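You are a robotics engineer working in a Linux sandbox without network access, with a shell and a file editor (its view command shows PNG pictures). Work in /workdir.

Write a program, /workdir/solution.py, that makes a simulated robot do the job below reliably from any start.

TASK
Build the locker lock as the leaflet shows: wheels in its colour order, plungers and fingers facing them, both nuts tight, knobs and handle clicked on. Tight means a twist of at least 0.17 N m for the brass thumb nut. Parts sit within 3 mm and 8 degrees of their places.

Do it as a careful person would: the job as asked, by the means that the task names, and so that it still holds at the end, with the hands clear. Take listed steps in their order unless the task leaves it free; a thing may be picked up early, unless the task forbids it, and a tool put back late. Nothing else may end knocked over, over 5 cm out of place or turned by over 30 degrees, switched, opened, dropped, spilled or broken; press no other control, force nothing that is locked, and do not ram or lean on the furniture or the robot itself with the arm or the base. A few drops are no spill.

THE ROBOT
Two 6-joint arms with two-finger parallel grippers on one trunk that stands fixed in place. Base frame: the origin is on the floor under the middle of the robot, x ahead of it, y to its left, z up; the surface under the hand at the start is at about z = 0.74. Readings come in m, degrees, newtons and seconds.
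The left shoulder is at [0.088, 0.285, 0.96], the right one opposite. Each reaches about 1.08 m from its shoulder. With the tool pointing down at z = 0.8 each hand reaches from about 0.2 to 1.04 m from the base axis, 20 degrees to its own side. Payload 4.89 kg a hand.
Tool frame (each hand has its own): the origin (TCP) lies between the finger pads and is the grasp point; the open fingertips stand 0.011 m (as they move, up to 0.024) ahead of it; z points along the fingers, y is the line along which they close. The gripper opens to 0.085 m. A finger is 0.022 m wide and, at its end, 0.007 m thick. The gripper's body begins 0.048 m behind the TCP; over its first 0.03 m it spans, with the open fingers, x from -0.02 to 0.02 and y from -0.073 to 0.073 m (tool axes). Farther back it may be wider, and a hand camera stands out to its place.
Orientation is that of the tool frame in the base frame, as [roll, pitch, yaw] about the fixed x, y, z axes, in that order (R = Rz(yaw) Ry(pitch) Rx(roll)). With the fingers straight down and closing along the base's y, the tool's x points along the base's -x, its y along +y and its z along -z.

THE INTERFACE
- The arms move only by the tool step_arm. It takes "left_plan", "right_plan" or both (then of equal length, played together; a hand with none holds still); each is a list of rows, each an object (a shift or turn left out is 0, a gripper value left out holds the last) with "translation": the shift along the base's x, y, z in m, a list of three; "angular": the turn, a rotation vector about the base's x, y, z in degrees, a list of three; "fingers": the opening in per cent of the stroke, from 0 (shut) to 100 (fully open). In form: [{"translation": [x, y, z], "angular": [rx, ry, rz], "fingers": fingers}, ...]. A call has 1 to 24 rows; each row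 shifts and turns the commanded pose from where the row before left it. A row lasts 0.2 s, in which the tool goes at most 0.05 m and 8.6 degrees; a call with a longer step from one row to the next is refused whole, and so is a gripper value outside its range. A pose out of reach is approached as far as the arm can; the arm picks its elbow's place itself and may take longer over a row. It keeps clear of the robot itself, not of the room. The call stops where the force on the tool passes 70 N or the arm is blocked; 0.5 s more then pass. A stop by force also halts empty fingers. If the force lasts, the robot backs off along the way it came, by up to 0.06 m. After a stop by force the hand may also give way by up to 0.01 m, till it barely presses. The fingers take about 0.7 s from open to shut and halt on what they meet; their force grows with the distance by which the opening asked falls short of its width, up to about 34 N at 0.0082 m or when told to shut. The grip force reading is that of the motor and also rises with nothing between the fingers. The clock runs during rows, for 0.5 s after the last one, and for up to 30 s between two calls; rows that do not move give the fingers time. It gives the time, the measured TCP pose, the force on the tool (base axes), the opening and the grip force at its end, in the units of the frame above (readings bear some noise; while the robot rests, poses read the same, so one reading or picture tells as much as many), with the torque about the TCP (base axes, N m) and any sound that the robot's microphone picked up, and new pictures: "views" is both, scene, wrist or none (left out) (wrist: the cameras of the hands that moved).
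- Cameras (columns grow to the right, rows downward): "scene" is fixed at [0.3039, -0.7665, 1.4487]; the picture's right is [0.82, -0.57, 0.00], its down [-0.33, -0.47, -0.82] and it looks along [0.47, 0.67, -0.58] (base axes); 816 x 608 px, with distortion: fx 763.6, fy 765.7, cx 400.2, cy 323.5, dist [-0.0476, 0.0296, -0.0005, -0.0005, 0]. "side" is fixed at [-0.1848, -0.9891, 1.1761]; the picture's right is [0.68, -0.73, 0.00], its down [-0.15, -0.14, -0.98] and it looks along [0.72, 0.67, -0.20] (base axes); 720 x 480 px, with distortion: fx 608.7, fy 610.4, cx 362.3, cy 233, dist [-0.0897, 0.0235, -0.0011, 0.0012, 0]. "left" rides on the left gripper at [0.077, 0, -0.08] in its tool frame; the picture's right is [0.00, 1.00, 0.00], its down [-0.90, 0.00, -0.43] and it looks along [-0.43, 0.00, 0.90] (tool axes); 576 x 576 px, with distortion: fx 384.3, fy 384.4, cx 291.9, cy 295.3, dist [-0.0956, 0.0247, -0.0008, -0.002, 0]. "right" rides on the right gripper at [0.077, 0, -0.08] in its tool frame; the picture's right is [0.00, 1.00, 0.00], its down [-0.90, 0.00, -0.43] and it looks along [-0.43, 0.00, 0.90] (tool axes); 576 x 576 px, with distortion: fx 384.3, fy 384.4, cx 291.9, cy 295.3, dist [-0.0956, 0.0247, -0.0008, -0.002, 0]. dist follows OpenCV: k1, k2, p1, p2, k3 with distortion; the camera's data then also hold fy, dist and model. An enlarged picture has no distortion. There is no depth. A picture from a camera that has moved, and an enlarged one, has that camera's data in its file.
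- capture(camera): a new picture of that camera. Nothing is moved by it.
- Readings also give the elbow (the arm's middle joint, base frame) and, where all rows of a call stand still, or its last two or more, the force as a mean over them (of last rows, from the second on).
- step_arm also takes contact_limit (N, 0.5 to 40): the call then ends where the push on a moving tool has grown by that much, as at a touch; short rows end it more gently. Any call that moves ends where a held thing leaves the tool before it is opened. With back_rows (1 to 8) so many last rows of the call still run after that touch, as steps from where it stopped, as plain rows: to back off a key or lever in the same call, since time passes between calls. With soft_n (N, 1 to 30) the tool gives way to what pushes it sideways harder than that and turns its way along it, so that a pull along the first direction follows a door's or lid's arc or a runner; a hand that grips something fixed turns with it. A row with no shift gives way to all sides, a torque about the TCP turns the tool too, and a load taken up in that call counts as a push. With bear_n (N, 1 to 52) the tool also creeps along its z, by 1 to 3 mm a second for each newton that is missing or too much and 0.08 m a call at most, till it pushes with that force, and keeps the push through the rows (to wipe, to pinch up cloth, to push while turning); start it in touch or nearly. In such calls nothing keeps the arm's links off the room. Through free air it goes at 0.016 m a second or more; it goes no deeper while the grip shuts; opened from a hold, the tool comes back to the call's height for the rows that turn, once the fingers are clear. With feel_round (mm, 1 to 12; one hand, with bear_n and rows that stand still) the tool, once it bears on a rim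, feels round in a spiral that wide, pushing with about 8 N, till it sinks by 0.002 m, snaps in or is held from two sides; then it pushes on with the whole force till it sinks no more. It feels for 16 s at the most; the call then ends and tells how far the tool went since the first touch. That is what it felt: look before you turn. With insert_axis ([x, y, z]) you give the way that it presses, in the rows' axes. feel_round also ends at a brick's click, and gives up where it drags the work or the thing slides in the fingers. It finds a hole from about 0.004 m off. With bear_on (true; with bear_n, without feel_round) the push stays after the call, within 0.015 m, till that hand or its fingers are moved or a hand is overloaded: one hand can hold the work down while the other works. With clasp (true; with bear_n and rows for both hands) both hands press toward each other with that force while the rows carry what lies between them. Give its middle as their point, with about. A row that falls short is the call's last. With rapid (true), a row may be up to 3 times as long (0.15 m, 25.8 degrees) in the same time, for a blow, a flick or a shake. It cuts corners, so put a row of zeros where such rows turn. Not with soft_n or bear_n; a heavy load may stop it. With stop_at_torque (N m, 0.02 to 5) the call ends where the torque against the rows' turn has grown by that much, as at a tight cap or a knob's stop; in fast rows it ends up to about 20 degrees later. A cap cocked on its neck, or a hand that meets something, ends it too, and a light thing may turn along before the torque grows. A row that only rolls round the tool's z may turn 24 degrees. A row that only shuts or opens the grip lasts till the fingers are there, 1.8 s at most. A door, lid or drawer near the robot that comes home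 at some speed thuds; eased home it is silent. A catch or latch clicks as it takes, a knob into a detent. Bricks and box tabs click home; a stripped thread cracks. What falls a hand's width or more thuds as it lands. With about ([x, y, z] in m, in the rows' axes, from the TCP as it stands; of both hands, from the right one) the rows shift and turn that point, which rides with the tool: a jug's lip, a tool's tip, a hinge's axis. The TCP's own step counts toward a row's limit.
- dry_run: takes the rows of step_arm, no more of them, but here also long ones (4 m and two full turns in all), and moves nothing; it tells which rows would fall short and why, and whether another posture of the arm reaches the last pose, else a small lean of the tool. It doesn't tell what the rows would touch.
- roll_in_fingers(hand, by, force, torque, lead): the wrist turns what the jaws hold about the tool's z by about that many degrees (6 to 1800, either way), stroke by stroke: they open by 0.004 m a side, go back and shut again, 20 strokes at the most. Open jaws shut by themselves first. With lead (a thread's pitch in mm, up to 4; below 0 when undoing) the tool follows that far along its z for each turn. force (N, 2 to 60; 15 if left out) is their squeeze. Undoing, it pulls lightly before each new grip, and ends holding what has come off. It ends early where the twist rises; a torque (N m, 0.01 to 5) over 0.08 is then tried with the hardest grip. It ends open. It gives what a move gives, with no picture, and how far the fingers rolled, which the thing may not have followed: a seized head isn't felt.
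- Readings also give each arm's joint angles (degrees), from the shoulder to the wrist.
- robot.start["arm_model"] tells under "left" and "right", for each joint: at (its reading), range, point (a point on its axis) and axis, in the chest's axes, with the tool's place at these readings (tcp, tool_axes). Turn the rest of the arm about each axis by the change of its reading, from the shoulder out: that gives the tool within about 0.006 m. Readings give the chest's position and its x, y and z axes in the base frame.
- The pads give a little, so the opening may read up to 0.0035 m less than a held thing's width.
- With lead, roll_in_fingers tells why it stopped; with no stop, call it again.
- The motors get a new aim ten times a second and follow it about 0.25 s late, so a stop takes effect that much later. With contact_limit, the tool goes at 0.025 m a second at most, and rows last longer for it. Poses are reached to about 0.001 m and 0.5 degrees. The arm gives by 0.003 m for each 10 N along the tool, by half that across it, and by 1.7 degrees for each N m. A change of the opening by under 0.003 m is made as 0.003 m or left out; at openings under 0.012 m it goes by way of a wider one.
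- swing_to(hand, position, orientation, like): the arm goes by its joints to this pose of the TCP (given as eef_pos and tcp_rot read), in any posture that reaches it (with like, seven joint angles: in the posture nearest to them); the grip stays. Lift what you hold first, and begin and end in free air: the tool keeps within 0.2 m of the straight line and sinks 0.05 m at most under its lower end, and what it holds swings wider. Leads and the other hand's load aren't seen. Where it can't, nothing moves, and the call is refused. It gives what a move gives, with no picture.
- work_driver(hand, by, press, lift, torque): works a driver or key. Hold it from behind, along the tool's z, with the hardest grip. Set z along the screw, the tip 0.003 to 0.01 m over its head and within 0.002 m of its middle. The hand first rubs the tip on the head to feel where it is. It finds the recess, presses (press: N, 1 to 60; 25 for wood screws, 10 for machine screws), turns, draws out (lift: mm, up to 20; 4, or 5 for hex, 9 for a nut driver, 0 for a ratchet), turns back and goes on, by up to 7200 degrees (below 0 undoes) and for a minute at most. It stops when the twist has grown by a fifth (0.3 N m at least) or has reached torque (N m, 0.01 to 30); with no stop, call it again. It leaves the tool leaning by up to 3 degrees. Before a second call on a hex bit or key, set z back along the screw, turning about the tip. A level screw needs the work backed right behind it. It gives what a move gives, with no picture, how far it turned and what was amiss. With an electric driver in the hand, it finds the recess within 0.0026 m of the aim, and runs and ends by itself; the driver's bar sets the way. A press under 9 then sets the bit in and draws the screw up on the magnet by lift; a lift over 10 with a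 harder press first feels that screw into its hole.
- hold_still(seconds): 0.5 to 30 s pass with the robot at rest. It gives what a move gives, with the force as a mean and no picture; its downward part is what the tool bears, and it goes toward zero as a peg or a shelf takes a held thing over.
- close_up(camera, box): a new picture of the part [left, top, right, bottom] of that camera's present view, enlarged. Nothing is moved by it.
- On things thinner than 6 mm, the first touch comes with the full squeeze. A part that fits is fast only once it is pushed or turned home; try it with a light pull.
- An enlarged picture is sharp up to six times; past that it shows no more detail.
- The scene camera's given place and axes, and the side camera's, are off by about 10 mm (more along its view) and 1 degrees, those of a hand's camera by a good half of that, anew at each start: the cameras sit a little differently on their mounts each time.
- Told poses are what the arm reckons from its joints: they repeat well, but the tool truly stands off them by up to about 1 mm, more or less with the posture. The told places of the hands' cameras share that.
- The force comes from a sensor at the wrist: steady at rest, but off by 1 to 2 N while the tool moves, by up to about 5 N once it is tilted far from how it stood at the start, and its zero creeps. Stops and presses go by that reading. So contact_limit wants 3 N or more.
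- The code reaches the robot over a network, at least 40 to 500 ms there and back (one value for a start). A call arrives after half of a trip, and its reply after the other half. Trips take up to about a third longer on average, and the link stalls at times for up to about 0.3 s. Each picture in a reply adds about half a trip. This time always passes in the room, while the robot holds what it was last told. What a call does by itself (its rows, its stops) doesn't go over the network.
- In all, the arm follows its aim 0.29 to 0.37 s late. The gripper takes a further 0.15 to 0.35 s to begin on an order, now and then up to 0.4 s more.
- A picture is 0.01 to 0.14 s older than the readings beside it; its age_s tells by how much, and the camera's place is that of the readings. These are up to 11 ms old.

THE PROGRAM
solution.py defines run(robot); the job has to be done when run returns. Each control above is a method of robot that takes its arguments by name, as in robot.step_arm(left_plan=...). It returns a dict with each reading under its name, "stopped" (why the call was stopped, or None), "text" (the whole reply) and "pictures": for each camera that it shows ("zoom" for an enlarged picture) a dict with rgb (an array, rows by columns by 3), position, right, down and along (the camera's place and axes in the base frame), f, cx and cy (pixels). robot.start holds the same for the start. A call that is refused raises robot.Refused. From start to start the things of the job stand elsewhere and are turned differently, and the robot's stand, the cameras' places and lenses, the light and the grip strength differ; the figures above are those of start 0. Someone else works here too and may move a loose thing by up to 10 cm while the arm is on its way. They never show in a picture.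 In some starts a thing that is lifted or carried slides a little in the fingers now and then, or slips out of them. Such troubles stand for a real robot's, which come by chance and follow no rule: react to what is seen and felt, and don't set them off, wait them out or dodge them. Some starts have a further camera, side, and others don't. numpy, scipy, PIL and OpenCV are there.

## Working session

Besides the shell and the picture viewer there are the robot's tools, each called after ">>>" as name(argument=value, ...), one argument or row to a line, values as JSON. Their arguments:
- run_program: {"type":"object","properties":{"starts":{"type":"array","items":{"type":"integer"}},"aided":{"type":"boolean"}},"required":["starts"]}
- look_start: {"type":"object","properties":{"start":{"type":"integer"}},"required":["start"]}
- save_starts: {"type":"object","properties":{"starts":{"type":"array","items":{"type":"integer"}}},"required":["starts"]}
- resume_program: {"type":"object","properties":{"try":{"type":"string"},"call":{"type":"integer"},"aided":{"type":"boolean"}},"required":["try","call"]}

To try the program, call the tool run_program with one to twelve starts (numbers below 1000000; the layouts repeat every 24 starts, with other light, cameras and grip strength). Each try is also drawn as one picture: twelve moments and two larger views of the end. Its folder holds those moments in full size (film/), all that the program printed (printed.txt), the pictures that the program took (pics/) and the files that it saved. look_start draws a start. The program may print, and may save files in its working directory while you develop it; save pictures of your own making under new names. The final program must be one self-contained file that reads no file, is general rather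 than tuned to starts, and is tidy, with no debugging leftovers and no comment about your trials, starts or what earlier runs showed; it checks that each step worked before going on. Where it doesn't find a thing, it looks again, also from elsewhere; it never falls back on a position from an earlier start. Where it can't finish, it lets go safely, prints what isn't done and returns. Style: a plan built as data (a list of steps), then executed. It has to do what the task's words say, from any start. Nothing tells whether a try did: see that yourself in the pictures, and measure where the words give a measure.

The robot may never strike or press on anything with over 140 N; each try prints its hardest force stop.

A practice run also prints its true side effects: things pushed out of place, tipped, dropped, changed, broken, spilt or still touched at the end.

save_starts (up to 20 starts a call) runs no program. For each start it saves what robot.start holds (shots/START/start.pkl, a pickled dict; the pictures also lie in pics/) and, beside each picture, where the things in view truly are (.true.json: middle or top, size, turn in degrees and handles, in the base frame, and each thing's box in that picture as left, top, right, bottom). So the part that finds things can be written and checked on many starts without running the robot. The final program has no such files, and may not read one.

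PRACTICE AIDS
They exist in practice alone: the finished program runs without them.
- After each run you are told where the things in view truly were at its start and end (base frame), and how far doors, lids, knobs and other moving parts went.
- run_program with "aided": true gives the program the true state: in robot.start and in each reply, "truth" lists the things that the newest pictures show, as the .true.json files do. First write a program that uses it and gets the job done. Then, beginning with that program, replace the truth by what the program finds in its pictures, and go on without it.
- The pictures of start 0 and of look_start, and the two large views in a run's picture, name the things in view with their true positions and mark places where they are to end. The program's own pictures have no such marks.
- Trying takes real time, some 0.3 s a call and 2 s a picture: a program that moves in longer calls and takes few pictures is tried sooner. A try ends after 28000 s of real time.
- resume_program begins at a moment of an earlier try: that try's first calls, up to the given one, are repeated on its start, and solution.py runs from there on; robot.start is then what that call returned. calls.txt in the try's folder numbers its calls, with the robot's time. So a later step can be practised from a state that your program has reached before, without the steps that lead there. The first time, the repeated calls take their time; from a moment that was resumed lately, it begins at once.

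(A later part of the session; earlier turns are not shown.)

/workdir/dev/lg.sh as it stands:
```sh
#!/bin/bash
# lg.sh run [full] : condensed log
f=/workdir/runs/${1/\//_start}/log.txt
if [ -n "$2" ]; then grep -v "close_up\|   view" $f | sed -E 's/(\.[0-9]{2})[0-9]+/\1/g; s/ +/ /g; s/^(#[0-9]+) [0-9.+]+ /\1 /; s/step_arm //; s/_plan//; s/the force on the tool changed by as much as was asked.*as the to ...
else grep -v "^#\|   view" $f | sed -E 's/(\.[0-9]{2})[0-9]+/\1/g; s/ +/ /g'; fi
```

```bash
cd /workdir; dev/lg.sh 019/23 | grep -v "^ try\|patch" | cut -c1-150;  dev/lg.sh 018/13 f | grep -A12 -m2 "MOVE fence left" | grep -v "^ try" | cut -c1-220
```

```text
 examine fence [734.49 130.53 750. ] 103 0.75 [723.16 208.93 747. ] 179.99 0.0
 examine fence [723.16 208.93 747. ] 18 0.90 [723.1 208.86 747. ] 179.99 180.0
MOVE fence left 27.05 None 130.0 24 rough
 confirm fence 0.95 [-0.18 -0.27 0. 0. 0. 0. ] False
 aimed [-0.25 0.4 22. -0.17 0.13 -0.18]
 lowered [-0.04 -0.94 0.36 -0.02 -0.12 -0.18] [ 1. -6.6 0.8] 0
 confirm fence 0.95 [ 1.44 -0.14 0. 0. 0. 0. ] False
MOVE fence left 5.56 None 40.0 30 rough
 confirm fence 0.93 [-1.16 -0.66 0. 0. 0. 0. ] False
 aimed [ 0.43 -0.89 21.53 -0.24 0.09 -0.03]
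 lowered [ 0.53 -0.49 -1.07 -0.24 0.09 -0.03] [ 1.5 -5.4 -4. ] 0
 examine fence [724.79 229.08 750. ] 103 0.88 [724.7 226.85 747. ] 0.0 -150.22
MOVE fence right 2.01 seat 0.0 26.0 
 confirm fence 0.90 [-0.13 0.3 0. 0. 0. 0.2 ] False
 taken 16.0 0.86 [-0.34 -0.19 0. 0. 0. 0.07] False
 held 16.0 0.86 0.85
 base [ 0.43 -0.14] 0.84
 aimed [-0.33 0.44 17.87 0.14 -0.14 -0.14]
 lowered [-0.63 0.4 -0.08 0.24 -0.14 -0.14] [-1.2 0. 2.1] 0
 left [-0.14 -0.52 0. 0. 0. -0.12] 0.88
MOVE fence left 14.57 None 11.64 26.0 
#576 {right: 17} t=1371.8 [369.8 -310.2 998.9] [180.0 -0.2 179.8] F[0.8 0.1 -0.3] M[0.01 0.16 -0.02] w84.8/0.1 
#577 {left: 18} t=1376.2 [744.9 -58.7 831.1] [169.9 -6.0 90.1] F[-0.3 0.9 -1.2] M[-0.08 -0.03 0.0] w26.2/0.1 
 confirm fence 0.96 [ 0.63 -0.12 0. 0. 0. -0.06] False
#579 {left: 16 contact_limit: 6} t=1380.6 [757.1 -53.0 771.0] [169.9 -6.0 90.1] F[-0.8 0.6 -0.7] M[-0.06 -0.08 -0.01] w26.2/0.1 stopped in row 16 (left hand): touch
#580 {left: 6} t=1382.4 [750.8 -57.2 809.7] [169.9 -6.0 90.1] F[-0.1 0.9 -1.5] M[-0.11 -0.02 -0.01] w26.2/0.1 
SETBACK the fingers met something on their way to the fence
#581 {left: 18} t=1386.8 [369.4 310.7 997.9] [179.9 0.3 -180.0] F[-0.3 -0.6 -0.2] M[0.09 -0.03 0.0] w26.2/0.1 
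#582 {right: 16} t=1390.8 [746.1 -29.7 995.5] [179.9 7.7 -150.7] F[1.0 0.0 -0.1] M[0.02 0.15 -0.01] w84.8/0.0 
#584 {right: 14} t=1394.8 [750.4 7.9 986.8] [172.3 1.4 139.1] F[1.0 0.3 0.3] M[-0.06 0.17 0.0] w84.8/0.0 
#586 {right: 24} t=1400.6 [766.9 -6.2 873.8] [-172.0 -0.9 -60.4] F[1.4 0.4 0.4] M[-0.07 0.21 -0.01] w84.8/0.1 
#587 {right: 2} t=1401.6 [766.9 -6.2 873.8] [-172.0 -0.9 -60.5] F[1.0 0.1 0.4] M[-0.02 0.15 0.0] w84.8/0.0 
#589 {right: 17} t=1406.0 [779.9 -7.8 886.6] [-180.0 8.3 -150.3] F[1.2 0.6 0.0] M[-0.07 0.19 -0.02] w84.8/0.0 
--
MOVE fence left 14.62 None 14.99 26.0 
#593 {right: 17} t=1428.0 [371.1 -308.4 999.0] [179.9 0.1 179.9] F[1.8 0.7 -0.2] M[-0.08 0.28 -0.01] w84.8/0.1 
#594 {left: 17} t=1432.2 [737.9 -35.9 831.6] [165.1 -0.2 89.4] F[-0.1 1.0 -1.6] M[-0.15 -0.07 -0.02] w26.2/0.1 
 confirm fence 0.96 [ 0.16 -0.13 0. 0. 0. -0.13] False
#596 {left: 18 contact_limit: 6} t=1437.1 [755.1 -36.1 769.1] [165.0 0.2 88.9] F[0.3 0.6 -1.0] M[-0.08 0.03 -0.01] w26.2/0.0 
#597 {left: 1} t=1438.6 [754.8 -36.2 769.6] [165.1 0.2 88.9] F[-0.9 0.7 0.0] M[-0.07 0.07 0.03] w16.6/38.7 
#598 {left: 3 contact_limit: 15} t=1439.9 [754.8 -36.1 783.9] [165.1 0.3 88.9] F[0.1 0.4 -4.7] M[-0.1 -0.01 0.01] w16.3/38.4 
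#599 {left: 12} t=1443.7 [660.1 -17.0 795.1] [179.9 -0.1 90.0] F[-0.1 -0.9 -3.2] M[0.1 -0.02 0.01] w16.3/38.5 
 held 16.29 inf 0.74
 slid 0.92 [ 0.28 -0.01 -7.97 -0.13 0.01 -0.06]
#601 {left: 6} t=1447.5 [659.2 -17.4 803.4] [179.8 -0.1 90.0] F[-0.2 -0.2 -3.0] M[-0.01 0.0 0.0] w16.3/38.6 
 held 16.29 0.92 0.94
#603 {left: 4 contact_limit: 7} t=1449.2 [659.3 -17.4 793.7] [179.9 -0.1 90.0] F[0.0 -0.6 -2.7] M[0.07 0.02 0.0] w16.3/38.6 
```

```bash
cd /workdir; ls; ls src dev; wc -l src/*; ls runs | tail -30
```

```text
__pycache__
dev
pics
runs
shots
solution.py
src
start0
tmp
dev:
bl.py
build.sh
cal6.py
cases.py
common.py
d1.py
d10.py
d11.py
d2.py
d3.py
d4.py
d5.py
d6.py
d7.py
d8.py
d9.py
drops.py
exlib.py
g1.py
g2.py
g3.py
g4.py
held.py
idx.py
lg.sh
mshow.py
p1.py
p2.py
pfit.py
rec.py
res.sh
res2.py
sb.sh
seg.sh
show.py
slides.py
st.py
state.py
stats.py
sub.py
x1.py
x2.py
x3.py
x4.py
yawtrace.py

src:
a_geom.py
b_parts.py
c_vision.py
d_find.py
e_arm.py
f_bench.py
g_plan.py
h_survey.py
i_work.py
j_steps.py
   247 src/a_geom.py
   164 src/b_parts.py
   242 src/c_vision.py
   177 src/d_find.py
   159 src/e_arm.py
    88 src/f_bench.py
   254 src/g_plan.py
   286 src/h_survey.py
   254 src/i_work.py
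   147 src/j_steps.py
  2018 total
015_start0
015_start1
015_start10
015_start11
015_start2
015_start3
015_start4
015_start5
015_start6
015_start7
015_start8
015_start9
016_start12
016_start13
016_start3
016_start9
017_start12
017_start13
017_start14
017_start15
017_start16
017_start17
017_start18
017_start19
017_start20
017_start21
017_start22
017_start23
018_start13
019_start23
```

```bash
cd /workdir; cat dev/build.sh; cat src/a_geom.py src/b_parts.py
```

```text
#!/bin/bash
# build.sh [extra.py ...] : dev build with recorder ; build.sh final : plain
cd /workdir
if [ "$1" = final ]; then cat src/[a-z]_*.py | grep -v '#D$' > solution.py; else cat src/[a-z]_*.py dev/state.py "$@" dev/rec.py > solution.py; fi
python3 -m py_compile solution.py && wc -l solution.py
"""Builds the locker lock from its loose parts, with the two hand cameras and the wrist force sensors.

Lengths are in millimetres and angles in degrees; metres appear only where the robot is spoken to.
"""
import functools
import itertools
from dataclasses import dataclass, replace

import cv2
import numpy as np
from scipy import ndimage
from scipy.spatial import ConvexHull
from scipy.spatial.transform import Rotation

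TABLE_Z = 740.0
UP = np.array([0.0, 0.0, 1.0])


# ---------------------------------------------------------------- poses

def turn(rotvec):
    return cv2.Rodrigues(np.radians(np.asarray(rotvec, float)))[0]


def turn_of(rotation):
    return Rotation.from_matrix(rotation[:3, :3]).as_rotvec(degrees=True)


def pose(position=(0, 0, 0), rotation=None):
    out = np.eye(4)
    out[:3, 3] = position
    if rotation is not None:
        out[:3, :3] = rotation
    return out


def flat(x, y, z, yaw=0.0):
    return pose((x, y, z), turn((0, 0, yaw)))


def inverse(t):
    return pose(-t[:3, :3].T @ t[:3, 3], t[:3, :3].T)


def apply(t, points):
    return np.asarray(points, float) @ t[:3, :3].T + t[:3, 3]


def shifted(t, by):
    return pose(by) @ t


def raised(t, by):
    return shifted(t, by * UP)


def nudged(t, x):
    """The pose t, shifted by x[:3] and turned about its own origin by x[3:], both in the outer axes."""
    return pose(t[:3, 3] + x[:3], turn(x[3:6]) @ t[:3, :3])


def difference(a, b):
    """The nudge that takes the pose b to the pose a."""
    return np.r_[(a - b)[:3, 3], turn_of(a[:3, :3] @ b[:3, :3].T)]


def yaw_of(t):
    return np.degrees(np.arctan2(t[1, 0] - t[0, 1], t[0, 0] + t[1, 1]))


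def lean_of(t):
    return np.degrees(np.arccos(np.clip(t[..., 2, 2], -1, 1)))


def wrap(angle):
    return (angle + 180.0) % 360.0 - 180.0


def heading(angle):
    angle = np.radians(angle)
    return np.stack([np.cos(angle), np.sin(angle), np.zeros_like(angle)], -1)


def bearing(v):
    return np.degrees(np.arctan2(v[..., 1], v[..., 0]))


def every(step, first=0.0):
    return tuple(np.arange(first, 360, step))


def either_way(*values):
    return tuple(sorted({k * value for value in values for k in (-1, 1)}))


def apart(a, b):
    """Level distance between two poses."""
    return np.linalg.norm(a[:2, 3] - b[:2, 3])


# ---------------------------------------------------------------- shapes

def corners(low, high):
    return np.array(list(itertools.product(*zip(low, high))))


def circle(x, y, z, r, step):
    a = np.linspace(0, 2 * np.pi, max(12, int(2 * np.pi * r / step)), endpoint=False)
    c, s = np.cos(a), np.sin(a)
    return np.column_stack([x + r * c, y + r * s, z + 0 * a, -s, c, 0 * a])


def segment(a, b, step):
    a, b = np.asarray(a, float), np.asarray(b, float)
    length = np.linalg.norm(b - a)
    n = max(1, int(min(length, 8 * np.sqrt(length)) / step))
    t = (np.arange(n)[:, None] + 0.5) / n
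    return np.hstack([a + t * (b - a), np.tile((b - a) / length, (n, 1))])


def around(shape, at, margin):
    return apply(at, corners(shape.low - margin, shape.high + margin))


class Lathe:
    """A round solid about an upright axis; its profile lists (radius, height) from the foot up."""

    def __init__(self, profile, x=0.0, y=0.0):
        self.r, self.z = np.array(profile, float).T
        self.x, self.y = x, y
        self.low = np.array([x - self.r.max(), y - self.r.max(), self.z[0]])
        self.high = np.array([x + self.r.max(), y + self.r.max(), self.z[-1]])

    def distance(self, p):
        out = np.hypot(p[..., 0] - self.x, p[..., 1] - self.y) - np.interp(p[..., 2], self.z, self.r)
        return np.maximum(out, np.maximum(self.z[0] - p[..., 2], p[..., 2] - self.z[-1]))

    def hull(self, margin=0.0):
        rings = zip(self.r + margin, self.z + np.linspace(-margin, margin, len(self.z)))
        return np.vstack([circle(self.x, self.y, z, r, r / 4)[:, :3] for r, z in rings])

    def edges(self, eye, step):
        out = [circle(self.x, self.y, z, r, step) for r, z in zip(self.r, self.z)]
        away, towards = np.hypot(eye[0] - self.x, eye[1] - self.y), bearing(eye[:2] - (self.x, self.y))
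        for r0, r1, z0, z1 in zip(self.r, self.r[1:], self.z, self.z[1:]):
            cos = (r0 + (r1 - r0) * (eye[2] - z0) / (z1 - z0)) / max(away, 1e-6)
            if abs(cos) < 1 and z1 - z0 > 1.5:
                for side in (-1, 1):
                    d = heading(towards + side * np.degrees(np.arccos(cos)))
                    out.append(segment(r0 * d + (self.x, self.y, z0), r1 * d + (self.x, self.y, z1), step))
        return out


class Rod:
    """A round solid that points along -y at the height z; its profile lists (radius, -y)."""

    def __init__(self, profile, z):
        self.lathe, self.at = Lathe(profile), pose((0, 0, z), turn((90, 0, 0)))
        self.low, self.high = np.sort(apply(self.at, [self.lathe.low, self.lathe.high]), axis=0)

    def distance(self, p):
        return self.lathe.distance(apply(inverse(self.at), p))

    def hull(self, margin=0.0):
        return apply(self.at, self.lathe.hull(margin))

    def edges(self, eye, step):
        flanks = self.lathe.edges(apply(inverse(self.at), eye), step / 2)[len(self.lathe.r):]
        return [np.hstack([apply(self.at, e[:, :3]), e[:, 3:] @ self.at[:3, :3].T]) for e in flanks]


class Block:
    """A box along the axes, given by its three spans."""

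    def __init__(self, xs, ys, zs):
        self.low, self.high = np.sort(np.array([xs, ys, zs], float), axis=1).T

    def distance(self, p):
        return np.maximum(self.low - p, p - self.high).max(-1)

    def hull(self, margin=0.0):
        return corners(self.low - margin, self.high + margin)

    def edges(self, eye, step):
        ends = self.hull()
        return [segment(ends[i], ends[i | bit], step) for i in range(8) for bit in (1, 2, 4) if not i & bit]


class Shape:
    """Solids, with the round holes (x, y, z, radius) and straight lines that show on them."""

    def __init__(self, solids, holes=(), lines=()):
        self.solids, self.holes, self.lines = solids, holes, lines
        ends = np.vstack([(s.low, s.high) for s in solids] + list(lines))
        self.low, self.high = ends.min(0), ends.max(0)
        self.middle = (self.low + self.high) / 2
        self.radius = np.linalg.norm(self.high - self.low) / 2

    def distance(self, p):
        return np.min([s.distance(p) for s in self.solids], axis=0)

    def hull(self, margin=0.0):
        return np.vstack([s.hull(margin) for s in self.solids])

    def edges(self, eye, step):
        """Rows of (point, direction) along every edge, hidden or not."""
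        out = [e for s in self.solids for e in s.edges(eye, step)]
        return np.vstack(out + [circle(*h, step) for h in self.holes] + [segment(a, b, step) for a, b in self.lines])

    @functools.lru_cache
    def skin(self, step):
        """Points on the surface, about a step apart."""
        out = [self.hull()]
        for s in self.solids:
            ticks = [np.linspace(a, b, int((b - a) / step) + 2) for a, b in zip(s.low, s.high)]
            points = np.stack(np.meshgrid(*ticks), -1).reshape(-1, 3)
            out.append(points[np.abs(s.distance(points) + 0.25 * step) < 0.26 * step])
        return np.vstack(out)

    @functools.lru_cache
    def rests(self):
        """The turns that lay the shape on a face on which it stays, and how far it may be tipped from each."""
        hull, found = self.hull() - self.skin(2).mean(0), []
        for up in np.unique(-ConvexHull(hull).equations[:, :3].round(5), axis=0):
            rest = pose(rotation=turn(np.degrees(np.arccos(up[2])) * heading(bearing(up) - 90)))
            points = apply(rest, hull)
            foot = points[points[:, 2] < points[:, 2].min() + 0.1]
            steady = np.degrees(np.arctan2((foot @ heading(every(5)).T).max(0).min(), -foot[0, 2]))
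            if steady > 2.5:
                found.append((rest, steady))
        return tuple(map(np.array, zip(*found)))

    def hides(self, points, eye, margin=-0.05):
        """Which of the points lie behind this shape, as seen from the eye."""
        rays = eye - points
        rays /= np.linalg.norm(rays, axis=1, keepdims=True)
        slope = 1 / np.where(np.abs(rays) < 1e-9, 1e-9, rays)
        hidden = np.zeros(len(points), bool)
        for s in self.solids:
            a, b = (s.low - margin - points) * slope, (s.high + margin - points) * slope
            near, far = np.maximum(np.minimum(a, b).max(1), 0), np.maximum(a, b).min(1)
            hit = np.flatnonzero((near < far) & ~hidden)
            if len(hit) and not isinstance(s, Block):
                along = np.linspace(near[hit], far[hit], 16).T[..., None]
                hit = hit[s.distance(points[hit, None] + along * rays[hit, None]).min(1) < margin]
            hidden[hit] = True
        return hidden


# ---------------------------------------------------------------- the lock and its parts
# Every shape stands on z = 0 and is drawn as it sits in the lock: x along the lock, y towards the sockets.

FLOOR = 22.0
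STUDS_X = (-148.0, 148.0)
WHEELS_X = (-98.0, -36.0, 26.0)
CAM_X = 92.0
SOCKETS_Y = 35.0
FENCE_Y = -34.0


def lock_base():
    def pin(x, y, top):
        return Lathe([(2.95, FLOOR), (2.95, top - 4), (1.8, top)], x, y)

    rim = (FLOOR, 28)
    solids = [Block((-174, 174), (-66, 66), (0, 18)), Block((-168, 168), (-52, 52), (18, FLOOR)),
              Block((-168, 168), (-52, -49), rim), Block((-168, CAM_X - 9), (49, 52), rim),
              Block((CAM_X + 9, 168), (49, 52), rim), *[pin(x, 0, 52) for x in (*WHEELS_X, CAM_X)]]
    for k, stud in zip((-1, 1), STUDS_X):
        solids += [Block((165 * k, 168 * k), (-52, 52), rim), Lathe([(3, FLOOR), (3, 59), (2, 60)], stud),
                   pin(WHEELS_X[1] + 82 * k, FENCE_Y, 38)]
        for x in WHEELS_X:
            solids += [Block((x + 8.7 * k, x + 11.2 * k), (SOCKETS_Y - 9.2, SOCKETS_Y + 9.2), (FLOOR, 27.7)),
                       Block((x - 8.7, x + 8.7), (SOCKETS_Y + 6.7 * k, SOCKETS_Y + 9.2 * k), (FLOOR, 27.7))]
    return Shape(solids, [(160 * i, 60 * j, 19.4, 3.9) for i in (-1, 1) for j in (-1, 1)])


def bores(radius, height, xs=(0,)):
    return [(x, 0, z, radius) for x in xs for z in (0, height)]


def sleeve(height):
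    return Shape([Lathe([(9, 0.3), (9, height - 0.6), (8.4, height)])], bores(4.55, height))


TABLE = Shape([Block((-600, 600), (-350, 450), (-0.2, 0))])
BASE = lock_base()
WHEEL = Shape([Lathe([(19, 0), (19, 4.2)]), Lathe([(7, 4.2), (7, 29.2), (6.2, 30)])], bores(3.45, 30))
SPRING = Shape([Block((-7.95, 7.95), (-5.9, 5.9), (1.4, 18.1)), Rod([(2.6, 6), (1.5, 13.9), (0.7, 15.1)], 11.3)])
CAM = Shape([Lathe([(13, 0), (13, 7)]), Lathe([(6.8, 7), (6.8, 39)]), Block((-7.5, 7.5), (10, 61.3), (0, 4.2))], bores(3.35, 39))
FENCE = Shape([Block((-92, 92), (-8, 8), (0, 14)), *[Block((x - 2, x + 2), (8, 13.8), (9, 13.8)) for x in (-62, 0, 62)]],
              bores(3.5, 14, (-82, 82)))
COVER = Shape([Block((-163, 163), (-28, 28), (0, 6))], bores(3.45, 6, STUDS_X) + bores(7.5, 6, (*WHEELS_X, CAM_X)))
STICKS = Shape([Block((-105, 105), (-3, 3), (-14, -11)),  # what the loose cover lies on
                *[Block((105 * k, 121 * k), (-37, 37), (-14, 0)) for k in (-1, 1)]])
NUT = Shape([Lathe([(11.9, 0), (11.9, 11), (11.3, 11.6)])], bores(3.35, 11.6))
KNOB = Shape([Lathe([(12.8, 0), (12.8, 12), (12.25, 17), (10.5, 20)])], [(0, 0, 0, 7.5)])
HANDLE = Shape([Lathe([(11.5, 0), (11.5, 12.5), (10, 15.2)]), Block((-5.7, 5.7), (-24.3, 24.3), (15.6, 28))],
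               [(0, 0, 0, 7.5)])


@dataclass(frozen=True)
class Hold:
    """Where the fingers take a part."""
    width: float
    low: float  # the fingertips' least height over the part's foot
    bearings: tuple = every(15)  # along which the pads may lie; hubs and knobs are taken by their flats
    along: tuple = (0,)  # places on the part's x
    cants: tuple = (0,)  # how far the pads may stand out of plumb
    skews: tuple = (0,)  # how far they may stand askew
    squares_up: bool = True  # whether the squeeze tilts the part true to canted pads
    cost: float = 0.0


@dataclass(frozen=True)
class Mark:
    """The notch or line that shows how a round part is turned."""
    bearing: float
    radii: tuple
    half_width: float
    height: float


@dataclass(eq=False)
class Kind:
    """What is known of one sort of part."""
    name: str
    shape: Shape
    tone: tuple  # its colour less the table's, see tones()
    holds: list
    period: float = 0.0  # the turn after which its outline repeats; 0 if it is round
    mark: Mark = None

    @property
    def reversible(self):
        """Whether it fits either way up."""
        return not self.period and not self.mark


def wheel(colour, tone, notch):
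    return Kind(f"{colour} wheel", WHEEL, tone, [Hold(13, 10, every(45, 22.5))], mark=Mark(notch, (15, 18.4), 2.5, 4.2))


KINDS = {kind.name: kind for kind in [
    Kind("spacer", sleeve(20), (0.46, 0.37, -0.35), [Hold(18, 7.5)]),
    Kind("collar", sleeve(9), (-0.14, -0.24, 0.35), [Hold(18, 1.3)]),
    wheel("red", (0.88, -0.26, -1.0), 54),
    wheel("yellow", (0.09, 0.67, 0.0), 270),
    wheel("blue", (-0.6, -0.75, -0.5), 126),
    Kind("click spring", SPRING, (-0.61, 0.06, -0.3), period=360,
         holds=[Hold(16, 7.5, either_way(90)), Hold(20, 4, either_way(53, 127), cost=6)]),
    Kind("cam", CAM, (-0.09, -0.16, -0.1), [Hold(13, 15, every(45, 22.5))], period=360),
    Kind("fence", FENCE, (0.15, 0.85, -0.25), period=360,
         holds=[Hold(16, 7.3, (0, 180), either_way(16, 20, 25, 31, 37)),
                Hold(16, 1.5, (0, 180), either_way(16, 22, 31, 42), either_way(0, 10, 15, 20), cost=0.5),
                Hold(16, 1.5, (0, 180), either_way(21, 27, 35), skews=either_way(15, 25, 35, 45), cost=1)]),
    Kind("cover", COVER, (-0.9, -0.25, 0.0), period=360,
         holds=[Hold(56, low, (0, 180), either_way(5, 15, 25), either_way(cant), either_way(skew), False, cost + skew / 2)
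                for low, cant, cost in ((-3, 0, 0), (-6, 3, 0), (-9, 6, 0), (-12, 9, 0), (-12.5, 11, 1), (1.2, 0, 5))
                for skew in (0, 5, 11)]),
    Kind("nut", NUT, (0.14, 0.75, -0.1), [Hold(23.8, 2)]),
    Kind("handle", HANDLE, (-0.09, -0.16, 0.0), period=180,
         holds=[Hold(12, 17, either_way(90)), Hold(23, 2, either_way(68, 112), cost=6)]),
    Kind("knob", KNOB, (-0.1, -0.22, -1.0), [Hold(25, 4.5, every(36))], mark=Mark(90, (4, 10), 1.1, 20)),
]}

# The leaflet is drawn in the plane of its card: x to the right, y up the page.
LEAFLET = Shape([Block((-210, 210), (0, 299), (-0.2, 0))],
                lines=[((x, 9.5, 0), (x, 270.5, 0)) for x in (-201, -67, 67, 201)]
                + [((-201, y, 0), (201, y, 0)) for y in (9.5, 96.5, 183.5, 270.5)])
LEAFLET_STANCE = pose((0, 0, 4.5), turn((60, 0, 0)))
LEAFLET_STAND = Shape([Block((-212, 212), (y - 2, 190), (0, 6 + 1.73 * (y + 5))) for y in range(0, 150, 5)])
DRAWN_WHEELS = [(101.5, 236.5, 0), (122, 234, 0), (142.5, 231.5, 0)]  # in the third panel, over their pins
DRAWN_TONES = {"red": (0.97, 0.02), "yellow": (0.27, 0.86), "blue": (-0.36, -0.39)}


# ---------------------------------------------------------------- the hand's shape, in the tool's frame

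STROKE = 85.0
CAMERA_AND_WRIST = Shape([Block((40, 112), (-25, 25), (-125, -64)), Lathe([(62, -240), (62, -100), (45, -72)])])


def fingertip(opening):
    """How far the fingertips stand ahead of the TCP; they swing on links as the hand opens."""
    return np.sqrt(57.5 ** 2 - (opening / 2 - 5.5) ** 2) - 33.0


@functools.lru_cache
def hand_shape(opening):
    y, z = opening / 2, fingertip(opening)
    solids = [Block((-20, 20), (-73, 73), (-110, z - 60))]
    for k in (-1, 1):
        solids += [Block((-11, 11), (k * y, k * (y + 7.5)), (z - 38, z)),
                   Block((-8, 8), (k * (y + 7), k * (y + 16)), (z - 38, z - 9)),
                   Block((-19, 19), (k * y, k * (y + 38)), (z - 60, z - 38))]
    return Shape(solids)


def pad_lines():
    """The edges of the open finger pads that the hand's camera sees."""
    lines = []
    for k in (-1, 1):
        face, rubber, back = k * 42.55, k * 44.0, k * 49.3
        lines += [((11, rubber, -26.5), (11, rubber, 8)), ((11, back, -26.5), (11, back, 8)),
                  ((11, rubber, -26.5), (11, back, -26.5)), ((-11, face, -26.5), (-11, face, 8)),
                  ((-8, face, 11), (8, face, 11))]
    return Shape([], lines=lines)


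PADS = pad_lines()
HAND_CORNERS = np.vstack([CAMERA_AND_WRIST.hull(), hand_shape(STROKE).hull()])
```

```bash
cd /workdir; cat src/c_vision.py src/d_find.py
```

```text
# ---------------------------------------------------------------- fitting shapes to pictures

EDGE = 0.12  # the contrast, in log brightness, from which an edge counts as clear
FINE = (1.0, 0.6, 0.35, 0.2, 0.2)  # how far to look for edges, round by round
COARSE = (3.0, 2.0, 2.0, 1.4, 1.0, *FINE)


def camera_pose(picture):
    axes = np.column_stack([picture["right"], picture["down"], picture["along"]])
    return pose(1000 * np.asarray(picture["position"]), Rotation.from_matrix(axes).as_matrix())


class View:
    """An enlarged picture of a hand camera.

    `tool` and `camera` are the poses that it was taken from, `doubt` is how far the latter may be off.
    """

    def __init__(self, picture, tool, camera, doubt, opening):
        self.rgb = np.ascontiguousarray(picture["rgb"][..., :3], np.uint8)
        self.k = np.array([[picture["f"], 0, picture["cx"]], [0, picture["f"], picture["cy"]], [0, 0, 1.0]])
        self.tool, self.camera, self.doubt = tool, camera, doubt
        self.hand = hand_shape(opening)
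        self.accounted = np.zeros((*self.rgb.shape[:2], 2), np.float32)
        self._slopes = {}

    def pixels(self, in_camera):
        q = in_camera @ self.k.T
        return q[..., :2] / np.maximum(q[..., 2:], 1.0)

    def project(self, points):
        return self.pixels(apply(inverse(self.camera), points))

    def on_level(self, uv, z):
        """Where the rays of these pixels meet the level z."""
        uv = np.asarray(uv, float)
        rays = np.concatenate([uv, np.ones_like(uv[..., :1])], -1) @ (self.camera[:3, :3] @ np.linalg.inv(self.k)).T
        return self.camera[:3, 3] + rays * (z - self.camera[2, 3]) / np.minimum(rays[..., 2:], -1e-3)

    def scale(self, point):
        """Pixels to the millimetre at a point."""
        return self.k[0, 0] / max(apply(inverse(self.camera), point)[2], 20.0)

    def shows(self, uv, border=3):
        size = np.array(self.rgb.shape[1::-1])
        return ((uv > border) & (uv < size - 1 - border)).all(-1)

    def shadow(self, things, margin):
        """A mask of the pixels that the (shape, pose) pairs cover."""
        mask = np.zeros(self.rgb.shape[:2], np.uint8)
        for shape, at in things:
            for s in shape.solids:
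                hull = apply(inverse(self.camera) @ at, s.hull(margin))
                if hull[:, 2].max() > 5:
                    hull[:, 2] = np.maximum(hull[:, 2], 10)
                    cv2.fillConvexPoly(mask, cv2.convexHull(self.pixels(hull).astype(np.int32)), 1)
        return mask

    def open_at(self, uv):
        """Which pixels are in the picture and clear of the hand."""
        return self.shows(uv, 6) & (sample(self.shadow([(self.hand, self.tool)], self.doubt), uv) == 0)

    def screened(self, points, screens, margin=0.8):
        """Which points any of the (shape, pose) pairs keeps from view."""
        hidden = np.zeros(len(points), bool)
        for shape, at in screens:
            back = inverse(at)
            hidden |= shape.hides(apply(back, points), apply(back, self.camera[:3, 3]), margin)
        return hidden

    def colours(self, points):
        return sample(self.rgb, self.project(points)).astype(float)

    def slopes(self, blur):
        """Contrast across columns and across rows, for each colour, at this blur in pixels."""
        if blur not in self._slopes:
            soft = cv2.GaussianBlur(np.log(self.rgb.astype(np.float32) + 25), (0, 0), blur)
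            gain = 2.5 * np.hypot(blur, 0.8) / 8
            self._slopes[blur] = (gain * cv2.Sobel(soft, -1, 1, 0), gain * cv2.Sobel(soft, -1, 0, 1))
        return self._slopes[blur]

    def contrast(self, uv, normals, blur):
        gx, gy = self.slopes(blur)
        return np.linalg.norm(sample(gx, uv) * normals[..., :1] + sample(gy, uv) * normals[..., 1:], axis=-1)

    def outline(self, shape, in_camera, step, screens=(), whole=False):
        """The shape's edge points that are in view: in its own frame, as pixels, and their normals there.

        With whole, those outside the picture or behind the hand are kept.
        """
        eye = inverse(in_camera)[:3, 3]
        edges = shape.edges(eye, step)
        if not whole:
            edges = edges[self.shows(self.pixels(apply(in_camera, edges[:, :3])))]
            screens = screens if shape is PADS else [*screens, (self.hand, self.tool)]
        edges = edges[~shape.hides(edges[:, :3], eye)]
        edges = edges[~self.screened(apply(self.camera @ in_camera, edges[:, :3]), screens)]
        uv = self.pixels(apply(in_camera, edges[:, :3]))
        along = self.pixels(apply(in_camera, edges[:, :3] + 0.05 * edges[:, 3:])) - uv
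        return edges[:, :3], uv, along[:, ::-1] * (1, -1) / (np.linalg.norm(along, axis=1, keepdims=True) + 1e-9)

    def account_for(self, things, radius):
        """Notes, for the pixels within a radius of the edges of these (shape, pose) pairs, which way those edges run."""
        sums = np.zeros(self.rgb.shape, np.float32)
        for n, (shape, at) in enumerate(things):
            _, uv, normals = self.outline(shape, inverse(self.camera) @ at, 0.5, things[:n] + things[n + 1:])
            sums[tuple(np.rint(uv).astype(int).T[::-1])] = np.column_stack([doubled(normals), np.ones(len(uv))])
        sums = cv2.filter2D(sums, -1, disc(int(np.ceil(radius))))
        self.accounted = sums[..., :2] / np.maximum(sums[..., 2:], 1)

    def clarity(self, uv, normals, scale):
        """From 0 to 1, how plainly the picture has an edge at each outline point."""
        spots = uv[:, None] + np.linspace(-1, 1, 5)[:, None] * max(1.0, 0.25 * scale) * normals[:, None]
        across = self.contrast(spots, normals[:, None], 1.0)
        along = self.contrast(spots, normals[:, None, ::-1] * (1, -1), 1.0)
        return np.clip(((across - 1.5 * along).max(1) - 0.04) / EDGE, 0, 1)

    def support(self, shape, at, screens=()):
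        """The share of the shape's outline, from 0 to 1, under which the picture has an edge."""
        _, uv, normals = self.outline(shape, inverse(self.camera) @ at, 1.0, screens)
        return float(self.clarity(uv, normals, self.scale(apply(at, shape.middle))).mean()) if len(uv) >= 12 else 0.0

    def evidence(self, shape, at, screens):
        """Like support, but what is hidden or accounted for counts as little better than chance."""
        points, uv, normals = self.outline(shape, inverse(self.camera) @ at, 1.0, whole=True)
        clear = self.clarity(uv, normals, 2 * self.scale(apply(at, shape.middle)))
        clear[(sample(self.accounted, uv) * doubled(normals)).sum(1) > 0.7] *= 0.4
        return float(np.where(self.open_at(uv) & ~self.screened(apply(at, points), screens), clear, 0.3).mean())


def doubled(directions):
    """Each direction at twice its angle, so that opposite ones agree."""
    return heading(2 * bearing(directions))[..., :2]


def disc(radius):
    return cv2.getStructuringElement(cv2.MORPH_ELLIPSE, (2 * radius + 1,) * 2)


def sample(image, uv):
    spots = np.asarray(uv, np.float32).reshape(-1, 2)
    rows = np.pad(spots, ((0, -len(spots) % 256 + 256), (0, 0))).reshape(-1, 256, 2)
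    out = cv2.remap(image, rows, None, cv2.INTER_LINEAR, borderMode=cv2.BORDER_REPLICATE)
    return out.reshape(-1, *image.shape[2:])[:len(spots)].reshape(*np.shape(uv)[:-1], *image.shape[2:])


def nearest_edges(view, uv, normals, reach):
    """For each outline point: how far along its normal the likeliest edge lies, and how clear that is."""
    blur = 1.0 if reach < 5 else 2.0
    steps = np.linspace(-2 * reach, 2 * reach, 2 * int(3 * reach / blur) + 3)
    c = view.contrast(uv[:, None] + steps[:, None] * normals[:, None], normals[:, None], blur)
    before, here, after = c[:, :-2], c[:, 1:-1], c[:, 2:]
    merit = (here >= before) * (here > after) * here ** 2 / (here ** 2 + EDGE ** 2)
    best = np.arange(len(c)), (merit * np.exp(-0.5 * (steps[1:-1] / reach) ** 2)).argmax(1)
    between = 0.5 * (after - before)[best] / np.maximum((2 * here - before - after)[best], 1e-6)
    return steps[best[1] + 1] + np.clip(between, -1, 1) * (steps[1] - steps[0]), merit[best]


def fit(sights, placed, spread, reaches):
    """Finds the unknowns x that lay outlines on their edges.

    sights: (view, shape, step, screens) each. placed(x): each shape's pose in its view's camera.
    spread: how far each unknown may be from zero. reaches: how far to look for edges, round by round.
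    """
    spread = np.asarray(spread, float)
    x, free = np.zeros(len(spread)), np.flatnonzero(spread)
    for reach in reaches:
        poses = placed(x)
        trials = [placed(x + 0.01 * np.eye(len(x))[i]) for i in free]
        parts = []
        for n, (view, shape, step, screens) in enumerate(sights):
            points, uv, normals = view.outline(shape, poses[n], step, screens)
            if len(points) >= 8:
                pixels = max(1.2, reach * view.k[0, 0] / np.median(apply(poses[n], points)[:, 2]))
                off, clear = nearest_edges(view, uv, normals, pixels)
                moves = [((view.pixels(apply(t[n], points)) - uv) * normals).sum(1) / 0.01 for t in trials]
                parts.append(np.column_stack([clear, np.column_stack([off, *moves]) / pixels]))
        if not parts:
            break
        table = np.vstack(parts)
        clear, off, moves = table[:, 0], table[:, 1], table[:, 2:]
        change = np.zeros(len(free))
        for width in (1.5, 0.8, 0.5, 0.5):
            weighted = moves.T * clear / (1 + ((off - moves @ change) / width) ** 2)
            change = np.linalg.solve(weighted @ moves + np.diag(spread[free] ** -2),
                                     weighted @ off - x[free] * spread[free] ** -2)
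        x[free] += change
    return x


def refine(views, shape, at, spread, reaches=FINE, screens=(), step=1.0, axes=np.eye(3)):
    """The pose near `at` that fits the views best; spread gives the freedom along and about each of the axes."""
    def moved(x):
        return nudged(at, (x.reshape(2, 3) @ axes).ravel())

    backs = [inverse(view.camera) for view in views]
    return moved(fit([(view, shape, step, screens) for view in views], lambda x: backs @ moved(x), spread, reaches))


def top_view(view, image, middle, half, cell, z):
    """The image laid on the level z round a point: columns along the base's x, rows along its y."""
    ticks = (np.arange(2 * half + 1) - half) * cell
    points = np.dstack([*np.meshgrid(middle[0] + ticks, middle[1] + ticks), np.full((len(ticks),) * 2, z)])
    uv = view.project(points)
    return sample(image, uv), uv


def matches(view, shape, poses, span, cell):
    """For each of the poses, a map of how well it matches when it is slid over the level by up to span."""
    middle = apply(poses[0], shape.middle)
    soft = cv2.GaussianBlur(np.log(view.rgb.astype(np.float32) + 25), (0, 0), max(0.6, 0.7 * cell * view.scale(middle)))
    outlines = []
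    for at in poses:
        _, uv, normals = view.outline(shape, inverse(view.camera) @ at, 1.5 * cell, whole=True)
        spots = view.on_level(uv, middle[2])
        along = view.on_level(uv + normals[:, ::-1] * (1, -1), middle[2]) - spots
        outlines.append((np.rint((spots - middle)[:, :2] / cell).astype(int), doubled(along)))
    size = min(max(np.abs(spots).max(initial=1) for spots, _ in outlines), int(3 * shape.radius / cell))
    level, uv = top_view(view, soft, middle, size + int(np.ceil(span / cell)), cell, middle[2])
    gx, gy = 0.3 * cv2.Sobel(level, -1, 1, 0), 0.3 * cv2.Sobel(level, -1, 0, 1)
    xx, yy, xy = (gx * gx).sum(2), (gy * gy).sum(2), (gx * gy).sum(2)
    counts = view.open_at(uv) * (1 - 0.7 * np.linalg.norm(sample(view.accounted, uv), axis=-1))
    grain = (np.dstack([yy - xx, -2 * xy]) * (counts / (xx + yy + EDGE ** 2))[..., None]).astype(np.float32)
    for spots, directions in outlines:
        template = np.zeros((2 * size + 1, 2 * size + 1, 2), np.float32)
        columns, rows = (np.clip(spots, -size, size) + size).T
        np.add.at(template, (rows, columns), directions)
        yield cv2.matchTemplate(grain, template, cv2.TM_CCORR) / max(len(spots), 10)


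def peak(match, cell):
    """The height of a map's peak, and its shift from the map's middle."""
    _, height, _, spot = cv2.minMaxLoc(match)
    return height, np.r_[(np.array(spot) - len(match) // 2) * cell, 0]


def search(view, shape, poses, span, cell):
    """Slides each of the poses over the level to where it matches best, and ranks them as (match, pose)."""
    peaks = [peak(match, cell) for match in matches(view, shape, poses, span, cell)]
    return sorted([(match, shifted(at, shift)) for at, (match, shift) in zip(poses, peaks)], key=lambda item: -item[0])


# ---------------------------------------------------------------- telling the parts from the table and from each other

def tones(rgb):
    """Red against green, green against blue, and brightness, all as logarithms."""
    r, g, b = np.moveaxis(np.log(np.asarray(rgb, np.float32) + 6), -1, 0)
    return np.stack([r - g, g - b, g], -1)


def oddness(difference):
    """How far a difference of tones goes beyond what grain and shade do to the wood; over 1 is a thing."""
    return np.linalg.norm(difference / (0.09, 0.12, 0.8), axis=-1)


def may_show(kind, tone):
    """Whether a part may have this tone, as it is or paled by a sheen."""
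    return np.linalg.norm((tone - np.outer((1, 0.8, 0.6), kind.tone)) * (1, 1, 0.35), axis=1).min() < 0.32


def patches(view, free):
    """(pixels, tone) of each patch, within the mask, that does not look like the table round it."""
    if free.sum() < 500:
        return []
    seen = tones(cv2.GaussianBlur(view.rgb, (0, 0), 1.0))
    seen[~free] = np.median(seen[free], axis=0)
    ground = ndimage.median_filter(cv2.resize(seen, (48, 48), interpolation=cv2.INTER_AREA), (11, 11, 1))
    seen -= cv2.resize(ground, free.shape[::-1])
    odd = ndimage.binary_opening(ndimage.binary_closing((oddness(seen) > 1) & free, iterations=2), iterations=2)
    labels, count = ndimage.label(odd)
    core = ndimage.binary_erosion(odd, iterations=2)
    return [(np.argwhere(labels == n)[:, ::-1], np.median(seen[core & (labels == n)], axis=0)) for n in range(1, count + 1)]


def turned_to_mark(view, kind, at):
    """The pose of a round part, turned to where both sides of its mark are seen; None if they are not."""
    mark, angles = kind.mark, np.arange(360)
    out, across = (heading(angles + a)[:, None, None] for a in (0, 90))
    points = np.linspace(*mark.radii, 8)[:, None] * out + mark.height * UP
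    points = points + np.array([-mark.half_width, mark.half_width])[:, None, None] * across
    uv = view.project(apply(at, points))
    along = view.project(apply(at, points + out)) - uv
    normals = along[..., ::-1] * (1, -1) / np.linalg.norm(along, axis=-1, keepdims=True)
    hidden = kind.shape.hides(points.reshape(-1, 3) + 0.6 * UP, apply(inverse(at), view.camera[:3, 3]), 0.4)
    blur = max(1, round(0.25 * view.scale(at[:3, 3])))
    edge = view.contrast(uv, normals, blur) - view.contrast(uv, normals[..., ::-1] * (1, -1), blur)
    edge = np.maximum(edge, 0) * (view.open_at(uv) & ~hidden.reshape(edge.shape))
    clear = (edge / (edge + EDGE)).mean(2).min(1)
    return at @ flat(0, 0, 0, clear.argmax() - mark.bearing) if clear.max() > 0.3 else None


def likely_poses(view, kind, spot, span):
    """(support, pose) for the best ways in which a part may stand within span of a spot, the best first."""
    shape = kind.shape
    cell = float(np.clip(shape.radius / 45, 0.5, 3.0))
    yaws = np.linspace(0, kind.period, int(kind.period * shape.radius / cell / 120) + 1, endpoint=False)
    ranked = [at for _, at in search(view, shape, [flat(*spot, yaw) @ pose(-shape.middle * (1, 1, 0)) for yaw in yaws], span, cell)]
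    starts = ranked[:1] + [at for at in ranked if kind.period > 180 and abs(wrap(yaw_of(at) - yaw_of(ranked[0]))) > 150][:1]
    reaches = (2 * cell, cell, 0.6, 0.35, 0.2, 0.2)
    fits = [refine([view], shape, at, (3, 3, 0, 0, 0, 5 if kind.period else 0), reaches) for at in starts]
    return sorted([(view.support(shape, at), at) for at in fits], key=lambda item: -item[0])


def recognise(view, kinds, spot, area):
    """(kind, pose) of the part that stands near the spot; None unless its kind and its turn are both plain."""
    found = []
    for kind in kinds:
        if area > 8 * kind.shape.radius or kind.shape.radius < 50:
            level = TABLE_Z - STICKS.low[2] * (kind.shape is COVER)
            found += [(*item, kind) for item in likely_poses(view, kind, (*spot[:2], level), 6 + kind.shape.radius / 2)]
    found.sort(key=lambda item: -item[0])
    if not found or found[0][0] < 0.58 or (len(found) > 1 and found[0][0] - found[1][0] < 0.03):
        return None
    _, at, kind = found[0]
    at = turned_to_mark(view, kind, at) if kind.mark else at
    return None if at is None else (kind, at)


def resting_turns(kind):
    """The different ways in which a part may lie on a level."""
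    turns = []
    for rest in sorted(kind.shape.rests()[0], key=lean_of):
        if all(gap_between(kind, rest, other, spun=True) > 3 for other in turns) and not (kind.reversible and lean_of(rest) > 95):
            turns.append(rest)
    return [rest[:3, :3] for rest in turns]


def leaning_turns(kind):
    """A spread of the ways in which a part may lean on something."""
    if not kind.period:
        leans = [(roll, 0) for roll in range(15, 91 if kind.reversible else 181, 15)]
    elif kind.shape.radius < 50:
        leans = [(roll, tilt) for tilt in np.arange(-90, 91, 22.5)
                 for roll in np.arange(0, 360, 22.5 if abs(tilt) < 40 else 45 if abs(tilt) < 90 else 360)]
    else:
        leans = itertools.product((0, 30, -30, 180) if kind.shape is COVER else every(45), range(-20, 21, 10))
    return [turn((0, tilt, 0)) @ turn((roll, 0, 0)) for roll, tilt in leans]


def gap_between(kind, a, b, spun=False):
    """How far, at the most, a part moves from one pose to the other; with spun, only up or down.

    The spin of a round part about its own axis does not count.
    """
    ends = corners(kind.shape.low, kind.shape.high) * (1 if kind.period else UP)
    return np.linalg.norm((apply(a, ends) - apply(b, ends)) * (UP if spun else 1), axis=1).max()


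def guesses(views, shape, rotations, middle, span, cell):
    """The poses near a point, one for each rotation, that match all the views together; the best first."""
    poses, rises = [pose(middle, r) @ pose(-shape.middle) for r in rotations], np.arange(-30, 41, 2 + 2 * cell)
    ranked = []
    for at, *maps in zip(poses, *(matches(view, shape, poses, span, cell) for view in views)):
        peaks = []
        for rise in rises:
            total = 0
            for view, match in zip(views, maps):
                eye = view.camera[:3, 3] - middle
                k = 1 - rise / eye[2]
                total += cv2.warpAffine(match, np.c_[k * np.eye(2), (1 - k) * (eye[:2] / cell + len(match) // 2)], match.shape)
            match, shift = peak(total, cell)
            peaks.append((match, shift + rise * UP))
        match, shift = max(peaks, key=lambda item: item[0])
        ranked.append((match, shifted(at, shift)))
    return [at for _, at in sorted(ranked, key=lambda item: -item[0])]


def locate(views, kind, middle, span, known):
    """(evidence, pose) for the likeliest way in which a part lies within span of a point, among known things."""
    shape, found = kind.shape, [(0.0, pose(middle))]
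    cell = float(np.clip(shape.radius / 16, 0.9, 3))
    spins = [turn(yaw * UP) for yaw in every(np.degrees(3.5 * cell / shape.radius))]
    body = (shape.solids[0].low + shape.solids[0].high) / 2
    for view in views:
        view.account_for(known, max(1.3, 0.5 * cell) * view.scale(middle))

    def try_out(at, leeway):
        at = guesses(views, shape, [at[:3, :3]], apply(at, shape.middle), 20, cell)[0]
        at = refine(views, shape, at, (9, 9, 9, leeway, leeway, 15), (2 * cell, *COARSE), known, 1.5)
        skin = apply(at, shape.skin(3))
        gap = min(skin[:, 2].min() - TABLE_Z, *(other.distance(apply(inverse(there), skin)).min() for other, there in known))
        doubt = 0.04 * bool(leeway) + 0.06 * np.clip(abs(gap) - 3, 0, 3)
        found.append((np.mean([view.evidence(shape, at, known) for view in views]) - doubt, at))
        print("     try", round(found[-1][0], 2), apply(at, shape.middle), round(lean_of(at)), round(yaw_of(at)), round(gap))  #D
        found.sort(key=lambda item: -item[0])

    def try_best(turns, count, leeway):
        tried = []
        for at in guesses(views, shape, [spin @ t for t in turns for spin in spins], middle, span, cell):
            if len(tried) < count and all(gap_between(kind, at, other) > 4 * cell for other in tried):
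                tried.append(at)
                try_out(at, leeway)

    def try_twins(leeway):
        best = found[0][1]
        for rotvec in [(0, 0, 0), (180, 0, 0)] + [(0, 180, 0), (0, 0, 180), (90, 0, 0), (-90, 0, 0)] * bool(kind.period):
            try_out(best @ pose(body, turn(rotvec)) @ pose(-body), leeway)

    for rest in resting_turns(kind):
        try_best([rest], 3, 0)
    try_twins(15)
    if found[0][0] < 0.75:
        try_best(leaning_turns(kind), 12, 15)
        try_twins(15)
    return found[0][0], settled(views, kind, found[0][1])


def settled(views, kind, at):
    """Rids a found pose of a lean too slight to be real, sets it on the table if it is close, and turns it to its mark."""
    if kind.reversible and lean_of(at) > 90:
        at = at @ pose(kind.shape.high[2] * UP, turn((180, 0, 0)))
    if lean_of(at) * kind.shape.radius < 130:
        at = flat(*apply(at, kind.shape.middle), yaw_of(at)) @ pose(-kind.shape.middle)
    over = apply(at, np.vstack([kind.shape.hull(), (0, 0, 0)]))[:, 2].min() - TABLE_Z
    at = raised(at, -over * (over < 3))
    marked = (turned_to_mark(view, kind, at) for view in views if kind.mark)
    return next((turned for turned in marked if turned is not None), at)
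```

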